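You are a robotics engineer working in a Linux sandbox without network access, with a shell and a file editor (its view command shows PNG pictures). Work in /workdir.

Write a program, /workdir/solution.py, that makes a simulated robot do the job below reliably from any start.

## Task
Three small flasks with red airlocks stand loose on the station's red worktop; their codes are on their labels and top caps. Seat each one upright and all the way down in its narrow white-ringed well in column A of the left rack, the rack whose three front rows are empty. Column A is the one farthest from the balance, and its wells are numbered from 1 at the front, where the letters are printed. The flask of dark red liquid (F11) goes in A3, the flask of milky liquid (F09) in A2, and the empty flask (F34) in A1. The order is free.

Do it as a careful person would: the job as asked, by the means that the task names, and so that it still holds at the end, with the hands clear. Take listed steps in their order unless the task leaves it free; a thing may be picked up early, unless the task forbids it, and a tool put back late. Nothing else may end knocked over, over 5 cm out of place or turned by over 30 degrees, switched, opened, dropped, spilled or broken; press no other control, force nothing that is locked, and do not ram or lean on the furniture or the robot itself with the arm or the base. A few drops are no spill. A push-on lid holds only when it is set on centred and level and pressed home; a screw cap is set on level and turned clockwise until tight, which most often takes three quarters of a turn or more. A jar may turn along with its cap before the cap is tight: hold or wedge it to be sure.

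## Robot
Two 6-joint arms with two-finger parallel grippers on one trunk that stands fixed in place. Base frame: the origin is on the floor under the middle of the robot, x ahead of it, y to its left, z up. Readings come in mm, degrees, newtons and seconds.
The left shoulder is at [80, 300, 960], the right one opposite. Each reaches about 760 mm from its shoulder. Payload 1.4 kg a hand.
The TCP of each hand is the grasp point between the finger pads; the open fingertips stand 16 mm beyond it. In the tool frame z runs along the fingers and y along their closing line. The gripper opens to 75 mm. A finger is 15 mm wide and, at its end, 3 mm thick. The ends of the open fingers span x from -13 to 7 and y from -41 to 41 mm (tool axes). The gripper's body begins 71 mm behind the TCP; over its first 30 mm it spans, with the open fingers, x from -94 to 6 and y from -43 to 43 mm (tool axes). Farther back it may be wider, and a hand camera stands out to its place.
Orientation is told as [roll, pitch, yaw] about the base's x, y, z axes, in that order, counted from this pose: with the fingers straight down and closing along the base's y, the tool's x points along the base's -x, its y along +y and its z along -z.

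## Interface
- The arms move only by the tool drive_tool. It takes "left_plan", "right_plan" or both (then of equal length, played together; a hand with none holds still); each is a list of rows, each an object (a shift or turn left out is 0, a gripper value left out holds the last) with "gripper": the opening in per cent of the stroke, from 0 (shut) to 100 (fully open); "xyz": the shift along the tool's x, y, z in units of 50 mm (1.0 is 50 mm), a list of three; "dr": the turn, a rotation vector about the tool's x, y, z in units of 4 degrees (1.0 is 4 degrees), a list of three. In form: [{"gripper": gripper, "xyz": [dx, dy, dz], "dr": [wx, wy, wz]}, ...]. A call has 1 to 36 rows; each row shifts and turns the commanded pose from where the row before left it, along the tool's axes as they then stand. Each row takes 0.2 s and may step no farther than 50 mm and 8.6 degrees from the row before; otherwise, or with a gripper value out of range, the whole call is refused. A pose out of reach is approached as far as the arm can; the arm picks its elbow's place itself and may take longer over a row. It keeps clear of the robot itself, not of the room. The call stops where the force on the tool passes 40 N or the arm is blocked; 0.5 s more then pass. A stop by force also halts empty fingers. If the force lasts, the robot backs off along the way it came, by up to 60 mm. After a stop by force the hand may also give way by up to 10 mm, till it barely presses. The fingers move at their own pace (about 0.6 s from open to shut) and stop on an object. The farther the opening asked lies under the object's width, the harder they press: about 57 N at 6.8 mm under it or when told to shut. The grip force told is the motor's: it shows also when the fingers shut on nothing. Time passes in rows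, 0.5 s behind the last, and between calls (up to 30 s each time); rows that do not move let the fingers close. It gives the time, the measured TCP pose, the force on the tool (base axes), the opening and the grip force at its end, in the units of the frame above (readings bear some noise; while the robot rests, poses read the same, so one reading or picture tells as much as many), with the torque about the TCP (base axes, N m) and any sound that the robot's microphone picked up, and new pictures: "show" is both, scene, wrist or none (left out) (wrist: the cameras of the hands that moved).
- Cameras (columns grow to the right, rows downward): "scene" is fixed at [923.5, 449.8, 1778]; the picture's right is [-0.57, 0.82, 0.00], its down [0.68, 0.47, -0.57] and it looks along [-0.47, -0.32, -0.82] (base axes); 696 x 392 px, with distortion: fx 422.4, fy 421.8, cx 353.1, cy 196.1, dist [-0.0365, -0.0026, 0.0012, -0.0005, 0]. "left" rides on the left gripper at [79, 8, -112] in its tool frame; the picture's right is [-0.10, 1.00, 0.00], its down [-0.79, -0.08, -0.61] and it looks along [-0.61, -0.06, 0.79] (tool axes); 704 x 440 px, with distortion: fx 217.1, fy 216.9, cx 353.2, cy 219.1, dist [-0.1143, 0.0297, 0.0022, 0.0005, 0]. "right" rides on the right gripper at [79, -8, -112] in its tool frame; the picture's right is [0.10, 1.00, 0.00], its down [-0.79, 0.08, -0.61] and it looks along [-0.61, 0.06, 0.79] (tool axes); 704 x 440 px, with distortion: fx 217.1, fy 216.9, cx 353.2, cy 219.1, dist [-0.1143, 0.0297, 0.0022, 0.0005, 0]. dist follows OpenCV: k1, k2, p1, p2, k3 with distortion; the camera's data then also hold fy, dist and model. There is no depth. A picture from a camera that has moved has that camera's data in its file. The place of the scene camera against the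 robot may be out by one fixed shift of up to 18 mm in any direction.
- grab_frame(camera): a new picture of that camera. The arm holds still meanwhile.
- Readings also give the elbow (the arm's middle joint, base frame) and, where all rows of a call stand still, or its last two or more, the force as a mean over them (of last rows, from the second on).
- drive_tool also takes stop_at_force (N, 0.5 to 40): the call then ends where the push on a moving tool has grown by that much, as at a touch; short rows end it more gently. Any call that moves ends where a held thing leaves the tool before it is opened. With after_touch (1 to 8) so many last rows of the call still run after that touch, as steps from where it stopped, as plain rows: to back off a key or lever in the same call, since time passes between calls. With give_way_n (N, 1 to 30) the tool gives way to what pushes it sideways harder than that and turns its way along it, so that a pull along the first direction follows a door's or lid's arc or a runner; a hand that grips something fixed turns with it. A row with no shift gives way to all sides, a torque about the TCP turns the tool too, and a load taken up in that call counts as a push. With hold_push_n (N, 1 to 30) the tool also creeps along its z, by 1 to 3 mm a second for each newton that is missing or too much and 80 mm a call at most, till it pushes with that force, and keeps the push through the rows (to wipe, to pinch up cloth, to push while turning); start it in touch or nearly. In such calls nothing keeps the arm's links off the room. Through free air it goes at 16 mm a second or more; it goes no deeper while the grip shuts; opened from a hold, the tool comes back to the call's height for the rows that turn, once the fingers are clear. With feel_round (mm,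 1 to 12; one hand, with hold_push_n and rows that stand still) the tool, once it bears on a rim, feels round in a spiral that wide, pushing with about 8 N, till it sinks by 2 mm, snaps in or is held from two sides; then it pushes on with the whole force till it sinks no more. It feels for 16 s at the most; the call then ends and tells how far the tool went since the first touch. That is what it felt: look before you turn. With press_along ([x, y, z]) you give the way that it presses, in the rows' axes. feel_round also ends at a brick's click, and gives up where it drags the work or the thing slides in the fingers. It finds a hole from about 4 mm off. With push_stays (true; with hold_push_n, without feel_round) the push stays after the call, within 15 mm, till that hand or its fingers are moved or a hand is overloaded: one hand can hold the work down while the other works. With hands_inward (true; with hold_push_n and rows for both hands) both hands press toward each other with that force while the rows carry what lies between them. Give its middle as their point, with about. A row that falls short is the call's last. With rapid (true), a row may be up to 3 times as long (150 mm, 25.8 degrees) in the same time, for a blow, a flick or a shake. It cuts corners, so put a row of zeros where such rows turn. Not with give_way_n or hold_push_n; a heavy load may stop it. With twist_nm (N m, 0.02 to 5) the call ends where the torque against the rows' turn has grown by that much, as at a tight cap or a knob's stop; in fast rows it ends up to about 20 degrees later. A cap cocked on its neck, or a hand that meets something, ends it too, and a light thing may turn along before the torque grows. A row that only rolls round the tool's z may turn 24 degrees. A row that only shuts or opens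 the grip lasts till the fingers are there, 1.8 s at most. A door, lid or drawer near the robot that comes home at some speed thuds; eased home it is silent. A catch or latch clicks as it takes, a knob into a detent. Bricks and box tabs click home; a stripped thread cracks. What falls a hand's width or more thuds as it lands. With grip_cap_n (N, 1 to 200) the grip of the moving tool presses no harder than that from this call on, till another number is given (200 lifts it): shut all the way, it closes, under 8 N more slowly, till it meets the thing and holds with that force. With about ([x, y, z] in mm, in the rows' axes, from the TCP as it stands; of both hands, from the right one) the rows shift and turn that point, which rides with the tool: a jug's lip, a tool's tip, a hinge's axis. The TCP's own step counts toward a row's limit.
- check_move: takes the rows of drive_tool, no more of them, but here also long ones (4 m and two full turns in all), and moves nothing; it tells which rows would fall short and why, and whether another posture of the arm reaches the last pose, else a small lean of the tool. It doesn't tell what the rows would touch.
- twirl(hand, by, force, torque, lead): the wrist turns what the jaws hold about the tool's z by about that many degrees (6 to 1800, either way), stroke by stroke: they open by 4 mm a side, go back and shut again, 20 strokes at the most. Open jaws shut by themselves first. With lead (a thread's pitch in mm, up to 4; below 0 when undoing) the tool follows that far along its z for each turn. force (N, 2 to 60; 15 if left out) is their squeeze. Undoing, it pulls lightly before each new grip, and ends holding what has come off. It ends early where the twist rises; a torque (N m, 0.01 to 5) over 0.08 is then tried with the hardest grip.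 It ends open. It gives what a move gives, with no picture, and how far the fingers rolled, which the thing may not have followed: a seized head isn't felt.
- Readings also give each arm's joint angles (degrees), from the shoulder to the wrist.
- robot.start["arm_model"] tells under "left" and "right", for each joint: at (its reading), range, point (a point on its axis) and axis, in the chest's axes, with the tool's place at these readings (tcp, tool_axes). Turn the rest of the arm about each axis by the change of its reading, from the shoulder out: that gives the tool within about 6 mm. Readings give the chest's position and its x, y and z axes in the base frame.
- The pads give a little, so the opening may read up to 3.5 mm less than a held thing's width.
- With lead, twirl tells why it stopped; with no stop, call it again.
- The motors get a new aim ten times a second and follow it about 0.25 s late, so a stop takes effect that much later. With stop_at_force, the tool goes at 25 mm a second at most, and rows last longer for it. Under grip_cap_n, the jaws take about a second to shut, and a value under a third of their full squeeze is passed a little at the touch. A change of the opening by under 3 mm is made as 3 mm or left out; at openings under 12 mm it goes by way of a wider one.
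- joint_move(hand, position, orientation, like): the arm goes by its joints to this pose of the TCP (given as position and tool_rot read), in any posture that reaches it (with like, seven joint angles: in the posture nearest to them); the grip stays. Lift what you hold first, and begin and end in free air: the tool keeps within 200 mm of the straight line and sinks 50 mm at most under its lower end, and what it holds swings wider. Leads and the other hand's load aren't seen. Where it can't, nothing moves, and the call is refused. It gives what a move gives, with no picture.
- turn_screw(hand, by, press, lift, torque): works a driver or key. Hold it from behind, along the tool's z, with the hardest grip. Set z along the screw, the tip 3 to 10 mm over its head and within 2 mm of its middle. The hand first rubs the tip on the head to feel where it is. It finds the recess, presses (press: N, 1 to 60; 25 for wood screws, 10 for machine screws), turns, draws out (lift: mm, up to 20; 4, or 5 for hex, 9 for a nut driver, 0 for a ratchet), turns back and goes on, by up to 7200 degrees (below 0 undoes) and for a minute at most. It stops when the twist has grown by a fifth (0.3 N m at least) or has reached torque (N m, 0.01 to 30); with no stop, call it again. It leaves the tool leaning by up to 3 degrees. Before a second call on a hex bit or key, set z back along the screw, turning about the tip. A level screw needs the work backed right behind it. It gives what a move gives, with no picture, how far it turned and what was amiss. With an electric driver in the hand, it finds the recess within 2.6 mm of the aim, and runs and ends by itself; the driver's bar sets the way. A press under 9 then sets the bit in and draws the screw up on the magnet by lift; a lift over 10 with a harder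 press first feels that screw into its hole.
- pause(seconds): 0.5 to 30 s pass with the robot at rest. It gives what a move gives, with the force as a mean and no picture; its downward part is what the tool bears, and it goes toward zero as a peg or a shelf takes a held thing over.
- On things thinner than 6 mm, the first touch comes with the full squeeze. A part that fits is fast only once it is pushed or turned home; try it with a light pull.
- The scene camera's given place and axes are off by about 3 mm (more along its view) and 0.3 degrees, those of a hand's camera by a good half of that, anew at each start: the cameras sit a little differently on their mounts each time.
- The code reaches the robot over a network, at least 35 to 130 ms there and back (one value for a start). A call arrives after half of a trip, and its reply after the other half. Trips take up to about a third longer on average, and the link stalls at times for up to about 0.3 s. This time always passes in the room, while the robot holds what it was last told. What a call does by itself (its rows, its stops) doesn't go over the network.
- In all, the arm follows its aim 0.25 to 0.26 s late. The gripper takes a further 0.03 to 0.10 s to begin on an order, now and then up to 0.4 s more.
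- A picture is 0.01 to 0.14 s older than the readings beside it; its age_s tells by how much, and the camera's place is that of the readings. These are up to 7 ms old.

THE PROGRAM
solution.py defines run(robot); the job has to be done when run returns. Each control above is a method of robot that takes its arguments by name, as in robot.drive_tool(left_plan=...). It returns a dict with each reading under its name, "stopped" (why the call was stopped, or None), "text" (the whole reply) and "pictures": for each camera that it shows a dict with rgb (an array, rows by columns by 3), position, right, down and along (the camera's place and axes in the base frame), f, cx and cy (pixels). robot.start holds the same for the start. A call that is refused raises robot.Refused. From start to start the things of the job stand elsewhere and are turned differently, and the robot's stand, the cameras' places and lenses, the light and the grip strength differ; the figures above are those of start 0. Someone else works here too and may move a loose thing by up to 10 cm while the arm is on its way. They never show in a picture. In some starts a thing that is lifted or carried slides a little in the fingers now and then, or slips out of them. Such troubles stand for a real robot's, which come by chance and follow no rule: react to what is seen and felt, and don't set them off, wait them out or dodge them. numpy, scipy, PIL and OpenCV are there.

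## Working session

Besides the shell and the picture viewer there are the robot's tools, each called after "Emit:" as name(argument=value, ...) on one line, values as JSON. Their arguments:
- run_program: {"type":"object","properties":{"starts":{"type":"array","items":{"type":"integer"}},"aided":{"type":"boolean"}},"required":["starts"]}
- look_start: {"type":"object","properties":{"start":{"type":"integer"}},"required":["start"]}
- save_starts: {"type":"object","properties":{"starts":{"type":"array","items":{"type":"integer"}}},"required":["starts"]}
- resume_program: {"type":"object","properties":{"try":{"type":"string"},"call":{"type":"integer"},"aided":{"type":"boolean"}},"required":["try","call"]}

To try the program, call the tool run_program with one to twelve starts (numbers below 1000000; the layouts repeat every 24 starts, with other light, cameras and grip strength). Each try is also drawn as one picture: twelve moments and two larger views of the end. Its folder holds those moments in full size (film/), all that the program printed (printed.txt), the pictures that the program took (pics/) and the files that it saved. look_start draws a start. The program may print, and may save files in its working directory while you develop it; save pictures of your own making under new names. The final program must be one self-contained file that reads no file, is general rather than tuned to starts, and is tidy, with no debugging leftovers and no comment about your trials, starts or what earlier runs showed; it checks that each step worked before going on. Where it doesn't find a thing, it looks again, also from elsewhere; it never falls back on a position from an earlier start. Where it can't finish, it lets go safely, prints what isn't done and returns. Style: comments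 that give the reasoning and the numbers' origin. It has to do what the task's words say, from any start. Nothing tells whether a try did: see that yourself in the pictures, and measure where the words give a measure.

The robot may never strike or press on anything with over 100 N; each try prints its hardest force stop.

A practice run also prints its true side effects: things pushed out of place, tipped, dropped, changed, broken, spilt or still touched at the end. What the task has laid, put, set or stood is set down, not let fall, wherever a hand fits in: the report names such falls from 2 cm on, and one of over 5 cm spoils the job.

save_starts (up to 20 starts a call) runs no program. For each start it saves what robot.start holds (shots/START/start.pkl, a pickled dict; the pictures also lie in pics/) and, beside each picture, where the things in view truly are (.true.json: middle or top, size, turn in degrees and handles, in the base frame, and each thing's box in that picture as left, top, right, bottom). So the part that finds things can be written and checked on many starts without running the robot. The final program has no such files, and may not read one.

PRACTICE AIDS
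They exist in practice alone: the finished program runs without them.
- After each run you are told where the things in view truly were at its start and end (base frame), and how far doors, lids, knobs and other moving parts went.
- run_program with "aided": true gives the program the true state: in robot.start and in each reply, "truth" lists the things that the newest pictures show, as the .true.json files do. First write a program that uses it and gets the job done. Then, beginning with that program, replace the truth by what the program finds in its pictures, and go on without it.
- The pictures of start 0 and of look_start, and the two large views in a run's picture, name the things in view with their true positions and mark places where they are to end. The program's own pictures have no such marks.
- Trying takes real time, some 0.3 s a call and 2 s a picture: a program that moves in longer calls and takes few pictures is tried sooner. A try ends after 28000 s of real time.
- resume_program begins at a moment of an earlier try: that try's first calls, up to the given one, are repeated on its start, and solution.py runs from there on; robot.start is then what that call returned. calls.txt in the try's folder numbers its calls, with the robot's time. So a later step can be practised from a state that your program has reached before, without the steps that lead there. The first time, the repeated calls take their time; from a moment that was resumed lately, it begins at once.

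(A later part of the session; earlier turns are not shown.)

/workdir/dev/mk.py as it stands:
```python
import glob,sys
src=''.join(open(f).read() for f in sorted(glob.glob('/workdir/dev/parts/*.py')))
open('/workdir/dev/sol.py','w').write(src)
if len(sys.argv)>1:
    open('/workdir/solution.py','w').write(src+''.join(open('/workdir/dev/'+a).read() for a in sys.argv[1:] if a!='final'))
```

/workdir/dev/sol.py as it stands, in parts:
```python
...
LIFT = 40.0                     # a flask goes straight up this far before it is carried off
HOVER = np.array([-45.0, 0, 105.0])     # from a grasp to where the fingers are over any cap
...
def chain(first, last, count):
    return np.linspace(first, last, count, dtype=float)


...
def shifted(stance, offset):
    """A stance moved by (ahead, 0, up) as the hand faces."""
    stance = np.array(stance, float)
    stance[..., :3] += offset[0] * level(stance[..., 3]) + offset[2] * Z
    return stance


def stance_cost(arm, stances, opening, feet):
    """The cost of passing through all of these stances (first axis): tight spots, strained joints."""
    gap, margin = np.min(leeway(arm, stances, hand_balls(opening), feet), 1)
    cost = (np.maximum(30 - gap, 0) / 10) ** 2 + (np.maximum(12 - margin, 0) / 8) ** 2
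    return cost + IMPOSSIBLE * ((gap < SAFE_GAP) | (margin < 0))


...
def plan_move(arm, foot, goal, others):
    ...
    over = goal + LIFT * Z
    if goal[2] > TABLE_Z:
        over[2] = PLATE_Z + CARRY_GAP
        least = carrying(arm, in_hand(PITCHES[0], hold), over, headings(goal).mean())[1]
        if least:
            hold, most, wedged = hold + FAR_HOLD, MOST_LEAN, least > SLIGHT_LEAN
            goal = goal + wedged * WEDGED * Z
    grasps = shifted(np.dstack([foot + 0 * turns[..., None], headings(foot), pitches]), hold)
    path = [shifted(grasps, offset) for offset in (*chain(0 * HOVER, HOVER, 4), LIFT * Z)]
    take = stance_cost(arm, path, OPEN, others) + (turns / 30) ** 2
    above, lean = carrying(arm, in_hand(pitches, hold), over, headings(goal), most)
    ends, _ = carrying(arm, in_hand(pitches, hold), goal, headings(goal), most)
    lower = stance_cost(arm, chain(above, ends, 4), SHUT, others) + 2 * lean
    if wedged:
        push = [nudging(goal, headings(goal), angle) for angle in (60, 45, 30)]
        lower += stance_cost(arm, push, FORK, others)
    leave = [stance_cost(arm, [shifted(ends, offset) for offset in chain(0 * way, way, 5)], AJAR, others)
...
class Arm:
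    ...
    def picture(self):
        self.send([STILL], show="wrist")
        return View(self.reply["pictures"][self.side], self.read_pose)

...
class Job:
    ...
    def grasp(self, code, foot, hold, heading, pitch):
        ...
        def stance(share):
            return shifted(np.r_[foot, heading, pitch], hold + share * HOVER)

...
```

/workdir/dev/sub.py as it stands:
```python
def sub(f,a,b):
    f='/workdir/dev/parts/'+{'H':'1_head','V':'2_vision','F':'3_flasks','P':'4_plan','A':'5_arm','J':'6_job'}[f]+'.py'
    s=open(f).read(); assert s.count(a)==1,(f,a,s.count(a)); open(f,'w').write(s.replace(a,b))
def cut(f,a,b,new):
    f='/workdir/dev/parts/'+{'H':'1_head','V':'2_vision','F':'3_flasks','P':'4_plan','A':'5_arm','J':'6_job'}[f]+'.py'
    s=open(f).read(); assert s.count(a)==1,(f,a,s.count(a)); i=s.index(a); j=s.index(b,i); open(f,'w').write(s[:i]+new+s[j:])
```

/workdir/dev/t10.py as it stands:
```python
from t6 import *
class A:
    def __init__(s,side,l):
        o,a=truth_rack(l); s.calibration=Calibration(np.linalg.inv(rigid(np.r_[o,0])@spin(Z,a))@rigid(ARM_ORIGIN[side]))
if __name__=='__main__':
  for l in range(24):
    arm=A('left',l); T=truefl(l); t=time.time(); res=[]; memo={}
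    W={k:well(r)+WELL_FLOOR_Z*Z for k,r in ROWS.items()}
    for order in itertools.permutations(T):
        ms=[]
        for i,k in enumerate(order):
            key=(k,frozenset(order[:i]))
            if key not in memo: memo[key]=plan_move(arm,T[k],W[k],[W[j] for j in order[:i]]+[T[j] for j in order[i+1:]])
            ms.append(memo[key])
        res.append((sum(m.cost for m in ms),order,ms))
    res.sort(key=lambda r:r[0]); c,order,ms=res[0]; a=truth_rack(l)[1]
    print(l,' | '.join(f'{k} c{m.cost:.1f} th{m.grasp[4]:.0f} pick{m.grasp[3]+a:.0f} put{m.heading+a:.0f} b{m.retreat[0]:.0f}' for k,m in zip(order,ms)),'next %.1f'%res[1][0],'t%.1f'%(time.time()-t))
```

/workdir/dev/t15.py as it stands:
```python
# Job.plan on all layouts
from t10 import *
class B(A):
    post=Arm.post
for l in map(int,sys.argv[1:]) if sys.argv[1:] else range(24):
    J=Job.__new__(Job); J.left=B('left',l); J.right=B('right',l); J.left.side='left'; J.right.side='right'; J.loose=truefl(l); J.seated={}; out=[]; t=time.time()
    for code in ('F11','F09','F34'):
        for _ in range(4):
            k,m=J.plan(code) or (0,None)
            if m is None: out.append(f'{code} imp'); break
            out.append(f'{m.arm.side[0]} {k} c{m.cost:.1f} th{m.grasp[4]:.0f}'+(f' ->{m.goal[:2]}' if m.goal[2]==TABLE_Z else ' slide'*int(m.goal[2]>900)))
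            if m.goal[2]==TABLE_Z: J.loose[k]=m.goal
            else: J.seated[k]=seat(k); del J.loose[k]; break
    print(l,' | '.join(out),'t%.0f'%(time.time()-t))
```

View /workdir/dev/a.png

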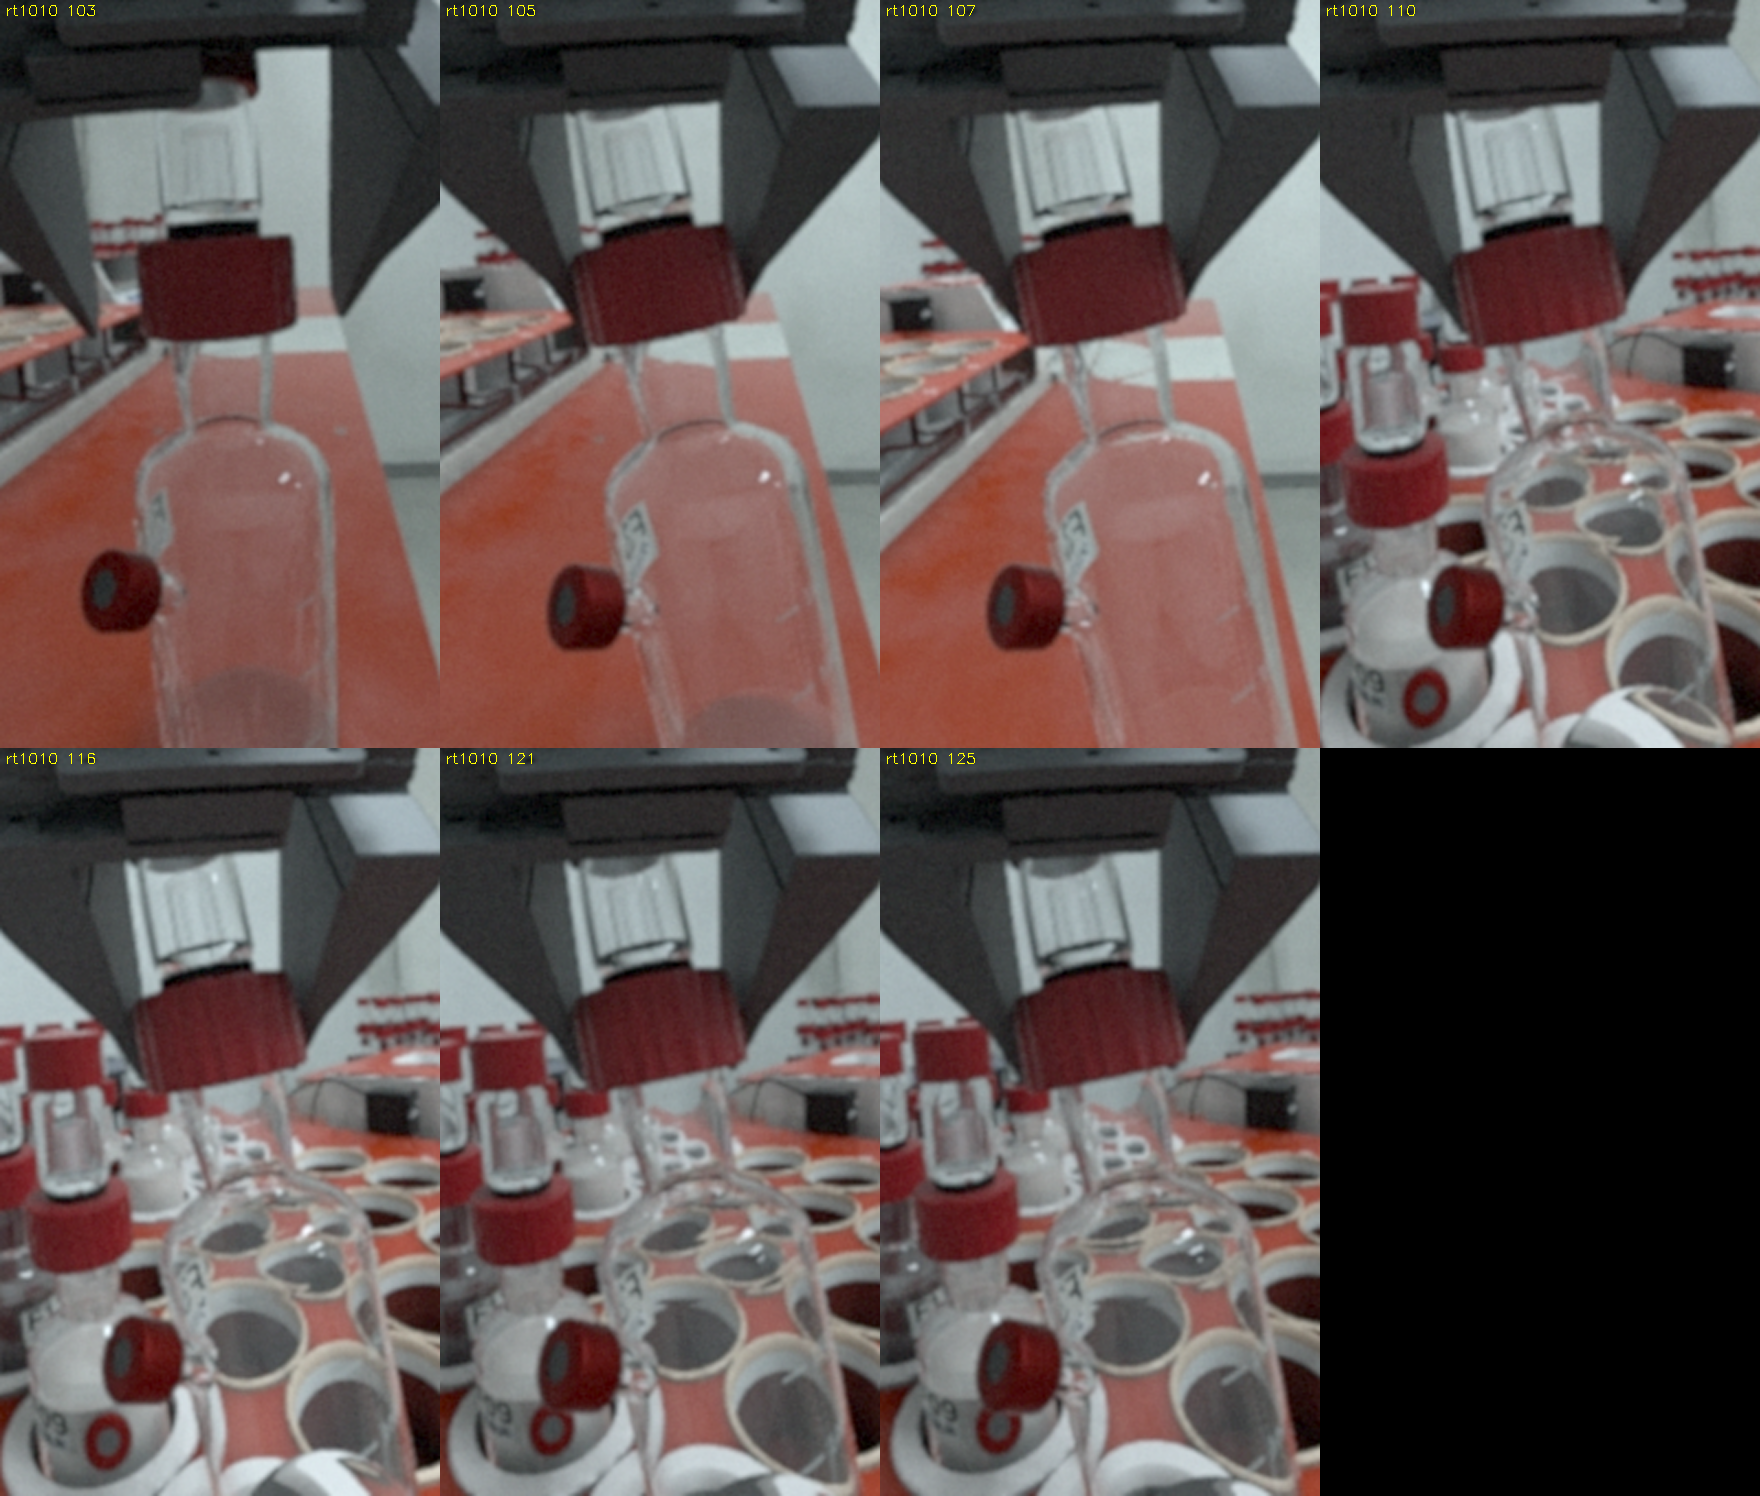

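View /workdir/runs/042_start23/pics/116_left.png

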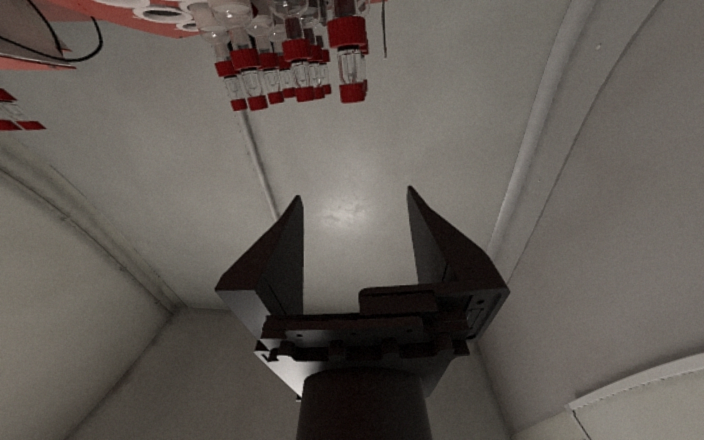

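```bash
cd /workdir; sed -n 1,75p dev/parts/2_vision.py
```

```text
# --------------------------------------------------------------------------------------- vision

class View:
    """A hand camera's picture.  `tool` is the best estimate of the hand's pose at that moment."""

    def __init__(self, picture, read_pose):
        axes = np.array([picture["right"], picture["down"], picture["along"]]).T
        camera = rigid(picture["position"], Rotation.from_matrix(axes).as_matrix())
        self.mount = np.linalg.inv(read_pose) @ camera
        self.tool = read_pose
        self.focal = np.array([picture["f"], picture["fy"]])
        self.centre = np.array([picture["cx"], picture["cy"]])
        self.lens = np.array(picture["dist"])
        self.rgb = cv2.GaussianBlur(np.asarray(picture["rgb"], np.float32), (0, 0), 0.6)
        self.red, self.green, blue = cv2.split(self.rgb)
        # About 0.55 on caps and collars, 0.3 on the orange-red worktop and 0 on anything grey,
        # whether the light is warm or cold.
        self.crimson = (self.red - 2 * self.green + blue) / (self.rgb.sum(2) + 8)

    @property
    def eye(self):
        return (self.tool @ self.mount)[:3, 3]

    def project(self, points, tool=None):
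        """Pixels of these points, and which of them lie in the picture."""
        camera = (self.tool if tool is None else tool) @ self.mount
        local = carry(np.linalg.inv(camera), points)
        depth = np.maximum(local[..., 2], 1.0)
        x, y = local[..., 0] / depth, local[..., 1] / depth
        square = np.minimum(x * x + y * y, 20)
        k1, k2, p1, p2, k3 = self.lens
        gain = 1 + square * (k1 + square * (k2 + square * k3))
        pixels = np.stack([x * gain + 2 * p1 * x * y + p2 * (square + 2 * x * x),
                           y * gain + 2 * p2 * x * y + p1 * (square + 2 * y * y)], -1)
        pixels = pixels * self.focal + self.centre
        inside = ((pixels > 2) & (pixels < np.array(self.red.shape[::-1]) - 3)).all(-1)
        return pixels, inside & (depth > 1)

    def rays(self, pixels):
        """Lines of sight through these pixels, in the camera's axes."""
        ideal = cv2.undistortPointsIter(((pixels - self.centre) / self.focal)[:, None], np.eye(3),
                                        self.lens, None, None, (cv2.TERM_CRITERIA_COUNT, 30, 0))
        return np.c_[ideal[:, 0], np.ones(len(pixels))]

    def snap(self, image, points, along, darker, reach):
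        """Look for model edges in the picture, up to `reach` pixels from where they are expected.

        Each edge point has a direction `along` the edge and one toward its `darker` side.  Gives
        the pixels found, the edges' normals, which were found and which lie in the picture.
        """
        pixels, inside = self.project(points)
        tangent = unit(self.project(points + along)[0] - pixels)
        normal = tangent[:, ::-1] * [-1, 1]
        normal *= np.sign(((self.project(points + darker)[0] - pixels) * normal).sum(1))[:, None]
        steps = np.arange(-reach - 1, reach + 1.1, 0.5)
        line = pixels[:, None] + steps[:, None] * normal[:, None]
        profile = sum(sample(image, line + side * tangent[:, None]) for side in (-1, 0, 1)) / 3
        drop, steps = profile[:, :-4] - profile[:, 4:], steps[2:-2]
        best = np.argmax((drop * np.exp(-0.8 * (steps / reach) ** 2))[:, 1:-1], 1) + 1
        before, peak, after = (drop[np.arange(len(best)), best + k] for k in (-1, 0, 1))
        offset = steps[best] + 0.25 * (before - after) / np.minimum(before - 2 * peak + after, -1e-6)
        offset -= 0.3                               # the bright side bleeds over an edge by this much
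        found = inside & (peak >= before) & (peak >= after) & (peak > 5)    # 5: over the grain
        return pixels + offset[:, None] * normal, normal, found, inside


def sample(image, pixels):
    """The image's values at these pixels, interpolated."""
    flat = pixels.reshape(-1, 2).astype(np.float32)
    grid = np.resize(flat, (len(flat) // 1024 + 1, 1024, 2))    # remap wants a picture's shape
    values = cv2.remap(image, grid, None, cv2.INTER_LINEAR, borderMode=cv2.BORDER_REPLICATE)
    return values.reshape((-1,) + image.shape[2:])[:len(flat)].reshape(pixels.shape[:-1] + image.shape[2:])
```

```bash
cd /workdir/dev; python - <<'E'
from sub import *
sub('P','''def stance_cost(''','''def approach(grasp, share):
    """The stance at this share of the way from a grasp up to its hover.

    There the hand pitches down 25 degrees at least, to have the collar well in its picture.
    """
    stance = shifted(grasp, share * HOVER)
    stance[..., 4] += share * np.maximum(25 - stance[..., 4], 0)
    return stance


def stance_cost(''')
sub('P','path = [shifted(grasps, offset) for offset in (*chain(0 * HOVER, HOVER, 4), LIFT * Z)]','path = [approach(grasps, share) for share in chain(0, 1, 4)] + [shifted(grasps, LIFT * Z)]')
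sub('J','return shifted(np.r_[foot, heading, pitch], hold + share * HOVER)','return approach(shifted(np.r_[foot, heading, pitch], hold), share)')
E
python mk.py hook.py; python t15.py 0 1 2 3 4 5 6 7 8 9 10 11 12 13 14 15 16 17 18 19 20 21 22 > /tmp/after.txt; diff <(sed 's/ t[0-9]*$//' /tmp/before.txt) <(sed 's/ t[0-9]*$//' /tmp/after.txt); cat /tmp/after.txt | cut -c1-140; python t25.py | cut -c1-150 | grep -v array; sed -n 150,208p ../runs/042_start23/dbg.txt | grep -v "plan_route\|rack " | cut -c1-150
```

```text
9,11c9,11
< 8 l F11 c1.6 th15 | l F09 c3.9 th30 | l F34 c0.0 th30
< 9 l F11 c4.3 th10 | l F09 c0.0 th30 | l F34 c0.0 th30
< 10 l F11 c2.2 th15 | l F09 c0.0 th30 | l F34 c0.0 th30
---
> 8 r F11 c0.0 th30 ->[-280. -290.] | l F11 c0.3 th25 | l F09 c3.9 th30 | l F34 c0.0 th30
> 9 F11 imp | l F09 c0.0 th30 | l F34 c0.0 th30
> 10 l F11 c2.0 th15 | l F09 c0.0 th30 | l F34 c0.0 th30
14c14
< 13 r F11 c1.8 th15 ->[-130. -290.] | l F11 c0.6 th25 | l F09 c0.0 th30 | l F34 c0.0 th30
---
> 13 F11 imp | l F09 c0.0 th30 | l F34 c0.0 th30
21,23c21,23
< 20 l F11 c0.7 th20 | l F09 c0.7 th30 | l F34 c0.0 th30
< 21 r F11 c0.9 th20 ->[-280. -290.] | l F11 c0.3 th25 | l F09 c0.6 th30 | l F34 c0.1 th30
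< 22 l F11 c6.1 th20 | l F09 c0.0 th30 | l F34 c0.0 th30
---
> 20 l F11 c3.1 th20 | l F09 c0.7 th30 | l F34 c0.0 th30
> 21 F11 imp | l F09 c0.6 th30 | l F34 c0.1 th30
> 22 l F11 c6.3 th25 | l F09 c0.0 th30 | l F34 c0.0 th30
0 l F11 c0.8 th25 | l F09 c0.0 th30 | l F34 c0.0 th30 t0
1 l F11 c0.4 th25 | l F09 c5.0 th30 | l F34 c0.1 th30 t0
2 l F11 c2.0 th25 | l F09 c0.2 th30 | l F34 c0.5 th30 t0
3 l F11 c1.9 th25 | l F09 c0.1 th30 | l F34 c0.0 th30 t0
4 r F11 c0.0 th30 ->[-180.  -90.] | l F11 c1.0 th25 | l F09 c0.0 th30 | l F34 c0.5 th30 t0
5 l F11 c0.3 th25 | l F09 c0.0 th30 | l F34 c0.3 th30 t0
6 l F11 c0.3 th25 | l F09 c0.0 th30 | l F34 c0.0 th30 t0
7 l F11 c0.4 th25 | l F09 c0.0 th30 | l F34 c0.0 th30 t0
8 r F11 c0.0 th30 ->[-280. -290.] | l F11 c0.3 th25 | l F09 c3.9 th30 | l F34 c0.0 th30 t0
9 F11 imp | l F09 c0.0 th30 | l F34 c0.0 th30 t4
10 l F11 c2.0 th15 | l F09 c0.0 th30 | l F34 c0.0 th30 t0
11 l F11 c0.4 th25 | l F09 c0.0 th30 | l F34 c0.0 th30 t0
12 l F11 c0.6 th25 | l F09 c0.0 th30 | l F34 c0.0 th30 t0
13 F11 imp | l F09 c0.0 th30 | l F34 c0.0 th30 t4
14 l F11 c1.6 th15 | l F09 c0.1 th30 | l F34 c0.0 th30 t0
15 l F11 c0.3 th25 | l F09 c0.1 th30 | l F34 c0.0 th30 t0
16 l F11 c0.3 th25 | l F09 c0.0 th30 | l F34 c0.7 th30 t0
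17 l F11 c0.8 th25 | l F09 c0.0 th30 | l F34 c0.0 th30 t0
18 l F11 c0.3 th25 | l F09 c0.0 th30 | l F34 c0.0 th30 t0
19 l F11 c0.3 th25 | l F09 c1.2 th30 | l F34 c0.0 th30 t0
20 l F11 c3.1 th20 | l F09 c0.7 th30 | l F34 c0.0 th30 t0
21 F11 imp | l F09 c0.6 th30 | l F34 c0.1 th30 t4
22 l F11 c6.3 th25 | l F09 c0.0 th30 | l F34 c0.0 th30 t0
left F34 0.1 [-236.    48.  1012.5   -1.3   30. ] [-230. -190.  860.] -25.79215444858565 0.0 [-230.  -190.  1012.5  -25.8   30. ] 7.905142307281494
left F11 89.7 [-202.5 -341.  1022.5  -42.    30. ] [178.   0. 927.] -3.9791239026608736 38.0 [  85.8    6.4 1075.6   -4.    -8. ] 6.156614542007446
left F09 32.2 [-306.   -70.4 1022.5   -5.4    5. ] [ 89.   0. 893.] -4.459844243290178 4.0 [  73.7    1.2 1056.8   -4.5    1. ] 5.751096248626709
left F34 2.8 [-230.  -190.  1012.5  -30.8   10. ] [  0.   0. 893.] -5.072332325712436 0.0 [  -0.     0.  1045.5   -5.1   10. ] 0.04443240165710449
left F34 0.1 [-236.    48.  1012.5   -1.2   30. ] [-230. -190.  860.] -25.754950934857757 0.0 [-230.  -190.  1012.5  -25.8   30. ] 7.29574728012085
left F11 86.7 [-202.5 -341.  1022.5  -42.    30. ] [178.   0. 927.] -3.9512030694224323 37.0 [  87.8    6.2 1076.7   -4.    -7. ] 5.767009258270264
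left F09 29.9 [-306.   -70.4 1022.5   -5.3    5. ] [ 89.   0. 893.] -4.42862279017345 3.0 [  76.1    1.  1056.5   -4.4    2. ] 5.702379465103149
left F34 2.5 [-230.  -190.  1012.5  -30.8   15. ] [  0.   0. 893.] -5.036932916060887 0.0 [   0.     0.  1045.5   -5.    15. ] 0.044838666915893555
 70 l t115 step/lift/check_hold n1 at [-202.8 -345.   892.1] h-42 p30.9 miss [-2.8 -1.7 -7.9] lag 38 e [ 0.1  0.5  0.3  0.2  0.5 -0.3] trim [-0.   0.3
      TRUE-model: foot [ 0.5  0.8 -1.6] collar [ 0.6 -0.9 -1.6] tilt [ 1.2 -0.1] foot at [-201.9 -344.7  890.5] IH [ 8.8 -0.9 13. ]
      measure_flask [-203.2 -345.   890.6] change [ 0.  -0.   0.3 -0.   0.   0. ] share 0.36
 71 l t122 step/tip_in/find_mouth/travel n26 at [179.5   0.  967.9] h-4 p-5.9 miss [ -8.    0.1 -32.3] lag 72 e [-0.   0.9 -0.2  3.6  0.1  0.2] trim [
 72 l t122 step/tip_in/find_mouth/travel n1 at [187.4  -0.3 995.9] h-4 p-9.2 miss [-0.1  0.4 -4.4] lag 55 e [ 0.   1.3 -2.8  2.5  0.1  0.1] trim [-0. 
 73 l t123 step/tip_in/find_mouth/travel n1 at [184.5  -0.1 983. ] h-4 p-8.1 miss [ -3.    0.3 -17.2] lag 66 e [ 0.   0.7 -0.3  1.7  0.1  0.1] trim [-
 74 l t124 step/tip_in/find_mouth/travel n1 at [184.5  -0.1 983. ] h-4 p-8.1 miss [ -3.    0.3 -17.2] lag 66 e [ 0.   0.7 -0.3  1.7  0.1  0.1] trim [-
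 75 l t125 step/tip_in/find_mouth/check_hold n1 at [184.5  -0.1 983. ] h-4 p-8.1 miss [ -3.    0.3 -17.2] lag 66 e [ 0.   0.7 -0.3  1.7  0.1  0.1] tri
      TRUE-model: foot [-6.2 -0.4 -5.6] collar [-4.1 -2.5 -4. ] tilt [-34.4  -0.8] foot at [178.2  -0.1 977.4] IH [10.9 -2.5  6.9]
      measure_flask [184.3  -0.4 983.3] change [ 0.  -0.3  0.3  0.  -0.  -0. ] share 0.40
 76 l t127 step/tip_in/find_mouth/enter n8 at [189.5  -2.  956.5] h-4 p-6.9 miss [ 2.5 -1.2  6.2] lag 48 e [-0.1  0.4 -1.3  0.1  0.   0. ] trim [-0.  
 77 l t128 step/tip_in/lower n4 at [188.   -1.2 952. ] h-4 p-6.9 miss [-2.1 -0.5  5.5] lag 57 e [-0.  -0.7 -0.3  1.2 -0.  -0. ] trim [-0.   0.1 -0.2 -
 78 l t130 step/tip_in/lower n4 at [190.9  -1.  941.4] h-4 p-7.4 miss [ 0.7 -0.1 -5.1] lag 1 e [ 0.  -0.   1.5 -1.7  0.1  0. ] trim [-0.   0.1 -0.2 -0
 79 l t130 step/tip_in/lower/check_hold n1 at [190.9  -1.  941.5] h-4 p-7.4 miss [ 0.7 -0.1 -5. ] lag 1 e [ 0.  -0.   1.5 -1.7  0.1  0.1] trim [-0.   
      TRUE-model: foot [-4.2 -0.4 -4.5] collar [-2.3 -2.6 -3.1] tilt [-34.   -0.8] foot at [186.6  -1.1 937. ] IH [10.1 -2.9  8.6]
      measure_flask [190.9  -1.  941.5] change [0. 0. 0. 0. 0. 0.] share 0.40
 80 l t132 step/tip_in/release n2 at [  86.6    6.6 1068.4] h-4 p-7.3 miss [ 0.2 -0.1 -5.7] lag 2 e [ 0.  -0.   1.5 -1.5  0.1  0.1] trim [-0.   0.1 -0
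 81 l t134 step/tip_in/release n11 at [  44.6    9.4 1163.8] h-4 p-6.6 miss [  3.1  -0.3 -10.3] lag 15 e [-0.   0.7  0.5 -0.7 -0.   0.1] trim [-0.   0
 82 l t136 step/tip_in/release n2 at [  44.7    9.9 1162.4] h-4 p-6.1 miss [  3.    0.2 -11.8] lag 16 e [0.  0.8 0.2 0.  0.  0. ] trim [-0.   0.1 -0.2
 83 l t136 step/tip_in/release n1 at [  44.8    9.2 1166.8] h-4 p-6.8 miss [ 3.3 -0.5 -7.4] lag 12 e [-0.   1.  -0.4 -0.1 -0.   0. ] trim [-0.   0.1 -
 84 l t137 step/tip_in/release n1 at [  44.8    9.2 1166.9] h-4 p-6.8 miss [ 3.3 -0.5 -7.3] lag 12 e [-0.   1.  -0.4 -0.1  0.1  0. ] trim [-0.   0.1 -
 85 l t139 step/tip_in/travel n6 at [ -22.9   12.8 1166.1] h-4 p1.0 miss [ 0.4 -1.3 -0.7] lag 11 e [-0.1 -0.2  1.4 -2.2  0.   0. ] trim [-0.  -0.3  0.
 86 l t140 step/tip_in/travel n1 at [ -22.9   12.8 1167.3] h-4 p1.5 miss [ 0.4 -1.3  0.5] lag 6 e [-0.1 -0.   0.4 -0.8  0.   0. ] trim [-0.  -0.3  0. 
 87 l t141 step/tip_in/travel n1 at [ -23.    12.8 1167.5] h-4 p1.5 miss [ 0.3 -1.3  0.7] lag 6 e [-0.1 -0.1  0.4 -0.8 -0.1 -0. ] trim [-0.  -0.3  0. 
 88 l t144 step/tip_in n12 at [ -23.7   13.  1053.9] h-4 p1.2 miss [-0.4 -1.1  7.2] lag 9 e [-0.1 -0.5 -0.1 -0.2 -0.1 -0. ] trim [ 0.  -0.3 -0.1 -0.4 
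 89 l t145 step/tip_in n2 at [ -23.8   13.1 1053.8] h-4 p1.2 miss [-0.5 -1.   7.1] lag 9 e [-0.1 -0.5 -0.1 -0.2 -0.1  0. ] trim [ 0.  -0.3 -0.1 -0.4  
 90 l t147 step/tip_in n8 at [  87.5    6.  1130.8] h-4 p-19.6 miss [-1.  -0.3  7. ] lag 6 e [-0.  -0.3 -1.   1.1 -0.1 -0.1] trim [ 0.  -0.3 -0.1 -0.4
 91 l t150 step/tip_in n12 at [ -23.2   13.9 1161.7] h-4 p2.4 miss [ 0.1 -0.2 -5.1] lag 11 e [ 0.   0.   0.7 -0.3  0.1  0. ] trim [ 0.  -0.3 -0.1 -0.4
 92 l t151 step/tip_in n2 at [ -23.9   14.2 1162.3] h-4 p2.4 miss [-0.7  0.  -4.5] lag 10 e [ 0.  -0.1  0.8 -0.3  0.   0. ] trim [ 0.  -0.3 -0.1 -0.4 
 93 l t152 step/tip_in/inspect n1 at [ -23.9   14.2 1162.3] h-4 p2.4 miss [-0.6  0.1 -4.5] lag 10 e [ 0.  -0.1  0.8 -0.3  0.2  0. ] trim [ 0.  -0.3 -0
      TRUE [178.4   0.1 892.5] [-220.7 -192.4  859.5] [-300.5  -70.8  859.5]
      measure_flask [176.    2.7 891.3] change [-2.   2.7 -6.7  0.   0.   0. ] share 0.46
      plan_look [-329.0, -115.0, 1158.0, 3.0, 42.0]
 94 l t157 step/survey/travel n17 at [-328.8 -116.2 1160.6] h3 p41.7 miss [-0.2 -0.9  2.2] lag 4 e [ 0.  -0.3 -0.  -0.3  0.4  0.1] trim [ 0.  -0.3 -0.
 95 l t158 step/survey/travel n1 at [-328.8 -116.9 1160.6] h3 p41.7 miss [-0.3 -1.6  2.2] lag 2 e [-0.1 -0.1 -0.3 -0.1  0.2 -0.1] trim [ 0.  -0.3 -0.1
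 96 l t158 step/survey n1 at [-328.8 -116.8 1160.7] h3 p41.7 miss [-0.3 -1.5  2.3] lag 2 e [-0.1 -0.1 -0.3 -0.1  0.3 -0.1] trim [ 0.1 -0.3 -0.  -0.4 -
      TRUE [-300.5  -70.8  859.5] [-220.7 -192.4  859.5]
      spot_flasks [([-220.0, -196.0, 860.0], [63.0]), ([-288.0, -72.0, 860.0], [47.0])]
      body_colour None
      body_colour None
      plan_look [-301.0, -33.0, 1181.0, -26.0, 47.0]
 97 l t161 step/survey/travel n8 at [-301.4  -34.1 1181.6] h-26 p46.9 miss [ 0.4 -1.   0.5] lag 2 e [-0.3 -0.4  0.5 -0.5 -0.6 -0.5] trim [ 0.1 -0.3 -0
 98 l t162 step/survey/travel n1 at [-302.2  -33.3 1184.8] h-26 p46.7 miss [-0.6 -0.6  3.7] lag 2 e [-0.2 -0.2 -0.5  0.1 -0.6 -0.5] trim [ 0.1 -0.3 -0
 99 l t162 step/survey/travel n1 at [-301.4  -33.4 1184.8] h-26 p46.7 miss [ 0.1 -0.3  3.7] lag 1 e [-0.2 -0.  -0.7  0.1 -0.6 -0.4] trim [ 0.1 -0.3 -0
100 l t163 step/survey n1 at [-301.3  -33.4 1184.8] h-26 p46.7 miss [ 0.2 -0.2  3.7] lag 1 e [-0.2  0.  -0.7  0.1 -0.5 -0.4] trim [ 0.2 -0.3  0.2 -0.4
      TRUE [-300.5  -70.8  859.5] [-220.7 -192.4  859.5]
      spot_flasks [([-220.0, -196.0, 860.0], [63.0, 50.0]), ([-300.0, -72.0, 860.0], [43.0, 52.0])]
      body_colour [0.6399999856948853, 0.3700000047683716]
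      body_colour None
```

```bash
cd /workdir/dev; python - <<'E'
from sub import *
cut('P','''    There the hand pitches down 25''','''    return stance''','''    A flat hand hovers lower, or the collar would be beyond the edge of its picture.
    """
    stance = shifted(grasp, share * HOVER)
    stance[..., 2] -= share * 1.5 * np.maximum(20 - stance[..., 4], 0)
''')
E
python mk.py hook.py; python t15.py 0 1 2 3 4 5 6 7 8 9 10 11 12 13 14 15 16 17 18 19 20 21 22 > /tmp/after.txt; diff <(sed 's/ t[0-9]*$//' /tmp/before.txt) <(sed 's/ t[0-9]*$//' /tmp/after.txt)
```

```text
5c5
< 4 r F11 c0.0 th30 ->[-180.  -90.] | l F11 c1.0 th25 | l F09 c0.0 th30 | l F34 c0.5 th30
---
> 4 l F11 c7.7 th15 | l F09 c0.0 th30 | l F34 c0.5 th30
11c11
< 10 l F11 c2.2 th15 | l F09 c0.0 th30 | l F34 c0.0 th30
---
> 10 l F11 c2.3 th15 | l F09 c0.0 th30 | l F34 c0.0 th30
```

Emit:
run_program(starts=[47,71], aided=true)

```text
start 47: the program ran to its end; ended at 272 s after 170 calls; force stops 0; side effects: none; picture: runs/043_start47/film.png
truly, at the start (base frame, mm): small fermentation flask middle [493.0, -96.0, 939.0], turned -173.0 degrees; small fermentation flask middle [396.0, 157.0, 939.0], turned 23.0 degrees; small fermentation flask middle [461.0, 296.0, 939.0], turned 152.0 degrees; airlock middle [456.0, 286.0, 1041.0], turned 152.0 degrees; vent cap middle [456.0, 286.0, 1076.0], turned 152.0 degrees; airlock middle [494.0, -107.0, 1041.0], turned -173.0 degrees; airlock middle [392.0, 167.0, 1044.0], turned 23.0 degrees; vent cap middle [494.0, -107.0, 1077.0], turned -173.0 degrees; left coolant valve middle [670.0, 382.0, 890.0], turned to 0.0 degrees (shut 0.0, open 90.0); vent cap middle [392.0, 167.0, 1082.0], turned 23.0 degrees; balance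 test key middle [683.0, -491.0, 928.0], slid to -0.0 (shut 0.0, open 2.0); balance log key middle [680.0, -520.0, 916.0], slid to -0.0 (shut 0.0, open 2.0); left rack cable middle [760.0, 352.0, 907.0]; balance middle [795.0, -410.0, 920.0], turned -90.0 degrees
truly, at the end (base frame, mm): small fermentation flask middle [864.0, 246.0, 972.0], turned -135.0 degrees; small fermentation flask middle [787.0, 228.0, 972.0], turned 27.0 degrees; small fermentation flask middle [696.0, 247.0, 972.0], turned 153.0 degrees; vent cap middle [691.0, 237.0, 1109.0], turned 153.0 degrees; airlock middle [691.0, 237.0, 1074.0], turned 153.0 degrees
truly, parts that move: left coolant valve turns from 0 (shut) to 90 (open) degrees: 0 at the start, 0 to 0 on the way, 0 at the end; balance test key slides from 0 (shut) to 2 (open) mm: -0 at the start, -0 to -0 on the way, -0 at the end; balance log key slides from 0 (shut) to 2 (open) mm: -0 at the start, -0 to -0 on the way, -0 at the end
NEW place call 50 [-225. -191.  860.] tilt 0 hand [-401. -161. 1195.]
SLIDE call 157 [ 0. -1.  2.] [-3. -3. -2.] tilt 0
SLIDE call 161 [-3. -3. -2.] [ 1. -2.  2.] tilt 0
F11 is seated in A3
F09 is seated in A2
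F34 is seated in A1

start 71: the program ran to its end; ended at 276 s after 167 calls; force stops 0; side effects: none; picture: runs/043_start71/film.png
truly, at the start (base frame, mm): small fermentation flask middle [493.0, -96.0, 939.0], turned -173.0 degrees; small fermentation flask middle [396.0, 157.0, 939.0], turned 23.0 degrees; small fermentation flask middle [461.0, 296.0, 939.0], turned 152.0 degrees; left rack well A1 top [692.0, 238.0, 893.0], turned -90.0 degrees; airlock middle [456.0, 286.0, 1041.0], turned 152.0 degrees; vent cap middle [456.0, 286.0, 1076.0], turned 152.0 degrees; airlock middle [494.0, -107.0, 1041.0], turned -173.0 degrees; vent cap middle [494.0, -107.0, 1077.0], turned -173.0 degrees; airlock middle [392.0, 167.0, 1044.0], turned 23.0 degrees; left coolant valve middle [670.0, 382.0, 890.0], turned to 0.0 degrees (shut 0.0, open 90.0); vent cap middle [392.0, 167.0, 1082.0], turned 23.0 degrees; balance test key middle [683.0, -491.0, 928.0], slid to -0.0 (shut 0.0, open 2.0); balance log key middle [680.0, -520.0, 916.0], slid to -0.0 (shut 0.0, open 2.0); left rack cable middle [760.0, 352.0, 907.0]; balance middle [795.0, -410.0, 920.0], turned -90.0 degrees
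truly, at the end (base frame, mm): small fermentation flask middle [864.0, 246.0, 972.0], turned -136.0 degrees; small fermentation flask middle [786.0, 228.0, 972.0], turned 23.0 degrees; small fermentation flask middle [697.0, 247.0, 972.0], turned 153.0 degrees; left rack well A1 top [692.0, 238.0, 893.0], turned -90.0 degrees; vent cap middle [692.0, 237.0, 1109.0], turned 153.0 degrees; airlock middle [692.0, 237.0, 1074.0], turned 153.0 degrees
truly, parts that move: left coolant valve turns from 0 (shut) to 90 (open) degrees: 0 at the start, 0 to 0 on the way, 0 at the end; balance test key slides from 0 (shut) to 2 (open) mm: -0 at the start, -0 to -0 on the way, -0 at the end; balance log key slides from 0 (shut) to 2 (open) mm: -0 at the start, -0 to -0 on the way, -0 at the end
NEW place call 52 [-226. -192.  860.] tilt 0 hand [-398. -161. 1194.]
SLIDE call 160 [-2. -2. -1.] [ 1. -1.  3.] tilt 0
F11 is seated in A3
F09 is seated in A2
F34 is seated in A1
```

```bash
cd /workdir; awk '/^1(4[6-9]|5[0-9]|6[0-5]) /{p=1} /^166 /{p=0} p' runs/043_start47/dbg.txt | grep -v "plan_route\|rack \|measure" | cut -c1-135; grep -n "PLAN\|STOP\|SOUND" runs/043_start47/dbg.txt runs/043_start71/dbg.txt | cut -c1-200
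```

```text
146 l t238 step/grasp n6 at [-225.8 -194.  1011.6] h-31 p14.8 miss [ 0.9 -1.9  0.2] lag 7 e [-0.3  0.2 -0.1 -0.2 -0.3 -0.2] trim [ 0.  
147 l t238 step/grasp n1 at [-225.3 -192.9 1011.4] h-31 p14.9 miss [ 0.8 -0.8 -0. ] lag 2 e [-0.1  0.2 -0.1 -0.1  0.1 -0.1] trim [ 0.  
148 l t239 step/grasp n1 at [-225.2 -192.7 1011.3] h-31 p14.9 miss [ 0.7 -0.5 -0.1] lag 2 e [-0.   0.2 -0.1 -0.1  0.1 -0.1] trim [ 0.  
149 l t240 step/grasp n1 at [-225.2 -192.7 1011.3] h-31 p14.9 miss [ 0.7 -0.5 -0.1] lag 2 e [-0.   0.2 -0.1 -0.1  0.1 -0.1] trim [ 0.  
      TRUE [-224.7 -191.4  859.5] [ 90.   -0.3 892.5]
150 l t241 step/grasp n2 at [-225.  -192.6 1011.4] h-31 p14.9 miss [ 0.9 -0.4 -0. ] lag 2 e [-0.   0.2 -0.1 -0.1 -0.  -0.2] trim [ 0.  
151 l t243 step/grasp n2 at [-225.  -192.6 1011.4] h-31 p14.8 miss [ 0.8 -0.4 -0. ] lag 2 e [-0.   0.2 -0.  -0.3 -0.  -0.2] trim [ 0.  
152 l t245 step/lift n7 at [-226.7 -191.   899.2] h-31 p15.1 miss [ 0.9  0.2 -0.7] lag 27 e [ 0.1  0.3 -0.2 -0.   0.1 -0. ] trim [ 0.  
153 l t246 step/lift/check_hold n1 at [-226.8 -191.3  899.2] h-31 p15.1 miss [ 0.9 -0.1 -0.7] lag 27 e [ 0.   0.3 -0.2 -0.   0.  -0. ] 
      TRUE-model: foot [2.1 0.6 2.3] collar [ 2.  -1.   2.3] tilt [ 0.2 -0.5] foot at [-224.7 -191.8  901.5] IH [-1.7 -1.  -0.2]
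154 l t250 step/insert/find_mouth/travel n17 at [ -5.1   1.2 980.7] h-5 p15.0 miss [-2.2  0.8  6.2] lag 14 e [-0.   0.5 -2.4  2.1 -0.3 
155 l t251 step/insert/find_mouth/travel n1 at [ -3.3   0.1 978.8] h-5 p14.8 miss [-0.3 -0.1  4.3] lag 20 e [-0.1  0.5 -1.9  1.4 -0.1  
156 l t252 step/insert/find_mouth/travel n1 at [ -3.2   0.2 978.6] h-5 p14.8 miss [-0.2 -0.   4.1] lag 20 e [-0.   0.5 -1.9  1.3 -0.1  
157 l t253 step/insert/find_mouth/check_hold n1 at [ -3.2   0.2 978.6] h-5 p14.8 miss [-0.2 -0.   4.1] lag 20 e [-0.   0.5 -1.9  1.3 -0
      TRUE-model: foot [-1.8 -0.5 -2.1] collar [-1.6 -1.7 -2.1] tilt [ 0.  -0.5] foot at [ -5.   -0.1 976.5] IH [ 3.2 -2.7 -2.6]
158 l t255 step/insert/find_mouth/enter n8 at [ -4.9   0.  926.3] h-5 p15.0 miss [-1.8 -0.4 -1.1] lag 28 e [-0.1 -0.3  0.7 -0.1 -0.1  0
159 l t257 step/insert/bed/lower n7 at [ -1.3   0.6 893.2] h-5 p14.2 miss [0.7 0.5 4.3] lag 11 e [ 0.  -0.6  0.5 -0.6 -0.   0. ] trim [
160 l t258 step/insert/bed/lower n4 at [ -3.6   0.4 890.3] h-5 p15.0 miss [-1.5  0.1  1.4] lag 5 e [ 0.  -0.3  0.1  0.3  0.1  0. ] trim
161 l t259 step/insert/bed/lower/check_hold n1 at [ -3.5  -0.  890.5] h-5 p15.0 miss [-1.4 -0.3  1.6] lag 5 e [-0.  -0.3  0.   0.4  0. 
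      TRUE-model: foot [ 3.6 -1.4  3. ] collar [ 3.3 -1.5  3. ] tilt [ 0.  -0.1] foot at [  0.   -1.7 893.5] IH [-2.7 -2.2  0.8]
162 l t260 step/insert/release n2 at [  -1.3   -0.1 1043.6] h-5 p15.0 miss [-1.1 -0.9  1.6] lag 5 e [-0.1 -0.3  0.   0.4 -0.1  0. ] tri
163 l t263 step/insert/release n11 at [ -46.2    5.1 1138.5] h-5 p15.1 miss [-1.2  0.4 -3.6] lag 12 e [ 0.  -0.4  1.2 -0.6 -0.1  0.1] t
164 l t264 step/insert/release n2 at [ -46.4    5.1 1139. ] h-5 p15.1 miss [-1.4  0.4 -3.1] lag 11 e [ 0.  -0.4  1.2 -0.5 -0.1  0. ] tr
165 l t265 step/insert/release n1 at [ -46.     5.6 1139.2] h-5 p15.0 miss [-1.1  0.9 -2.9] lag 3 e [ 0.1 -0.4  1.2 -0.6  0.   0.1] tri
runs/043_start47/dbg.txt:55:      PLAN F34 (np.float64(0.1), 'left', [-236.0, 48.0, 1012.0, -1.0, 30.0], [-230.0, -190.0, 860.0], -26)
runs/043_start47/dbg.txt:122:      PLAN F11 (np.float64(88.1), 'left', [-204.0, -344.0, 1022.0, -42.0, 30.0], [178.0, 0.0, 927.0], -4)
runs/043_start47/dbg.txt:215:      PLAN F09 (np.float64(30.1), 'left', [-306.0, -67.0, 1022.0, -10.0, 5.0], [89.0, 0.0, 893.0], -4)
runs/043_start47/dbg.txt:288:      PLAN F34 (np.float64(2.5), 'left', [-228.0, -192.0, 1012.0, -31.0, 15.0], [0.0, 0.0, 893.0], -5)
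runs/043_start71/dbg.txt:56:      PLAN F34 (np.float64(0.0), 'left', [-236.0, 48.0, 1012.0, -1.0, 30.0], [-230.0, -190.0, 860.0], -25)
runs/043_start71/dbg.txt:124:      PLAN F11 (np.float64(83.9), 'left', [-204.0, -340.0, 1022.0, -42.0, 25.0], [178.0, 0.0, 927.0], -4)
runs/043_start71/dbg.txt:213:      PLAN F09 (np.float64(28.5), 'left', [-306.0, -68.0, 1022.0, -4.0, 5.0], [89.0, 0.0, 893.0], -4)
runs/043_start71/dbg.txt:287:      PLAN F34 (np.float64(2.1), 'left', [-228.0, -192.0, 1012.0, -31.0, 15.0], [0.0, 0.0, 893.0], -5)
```

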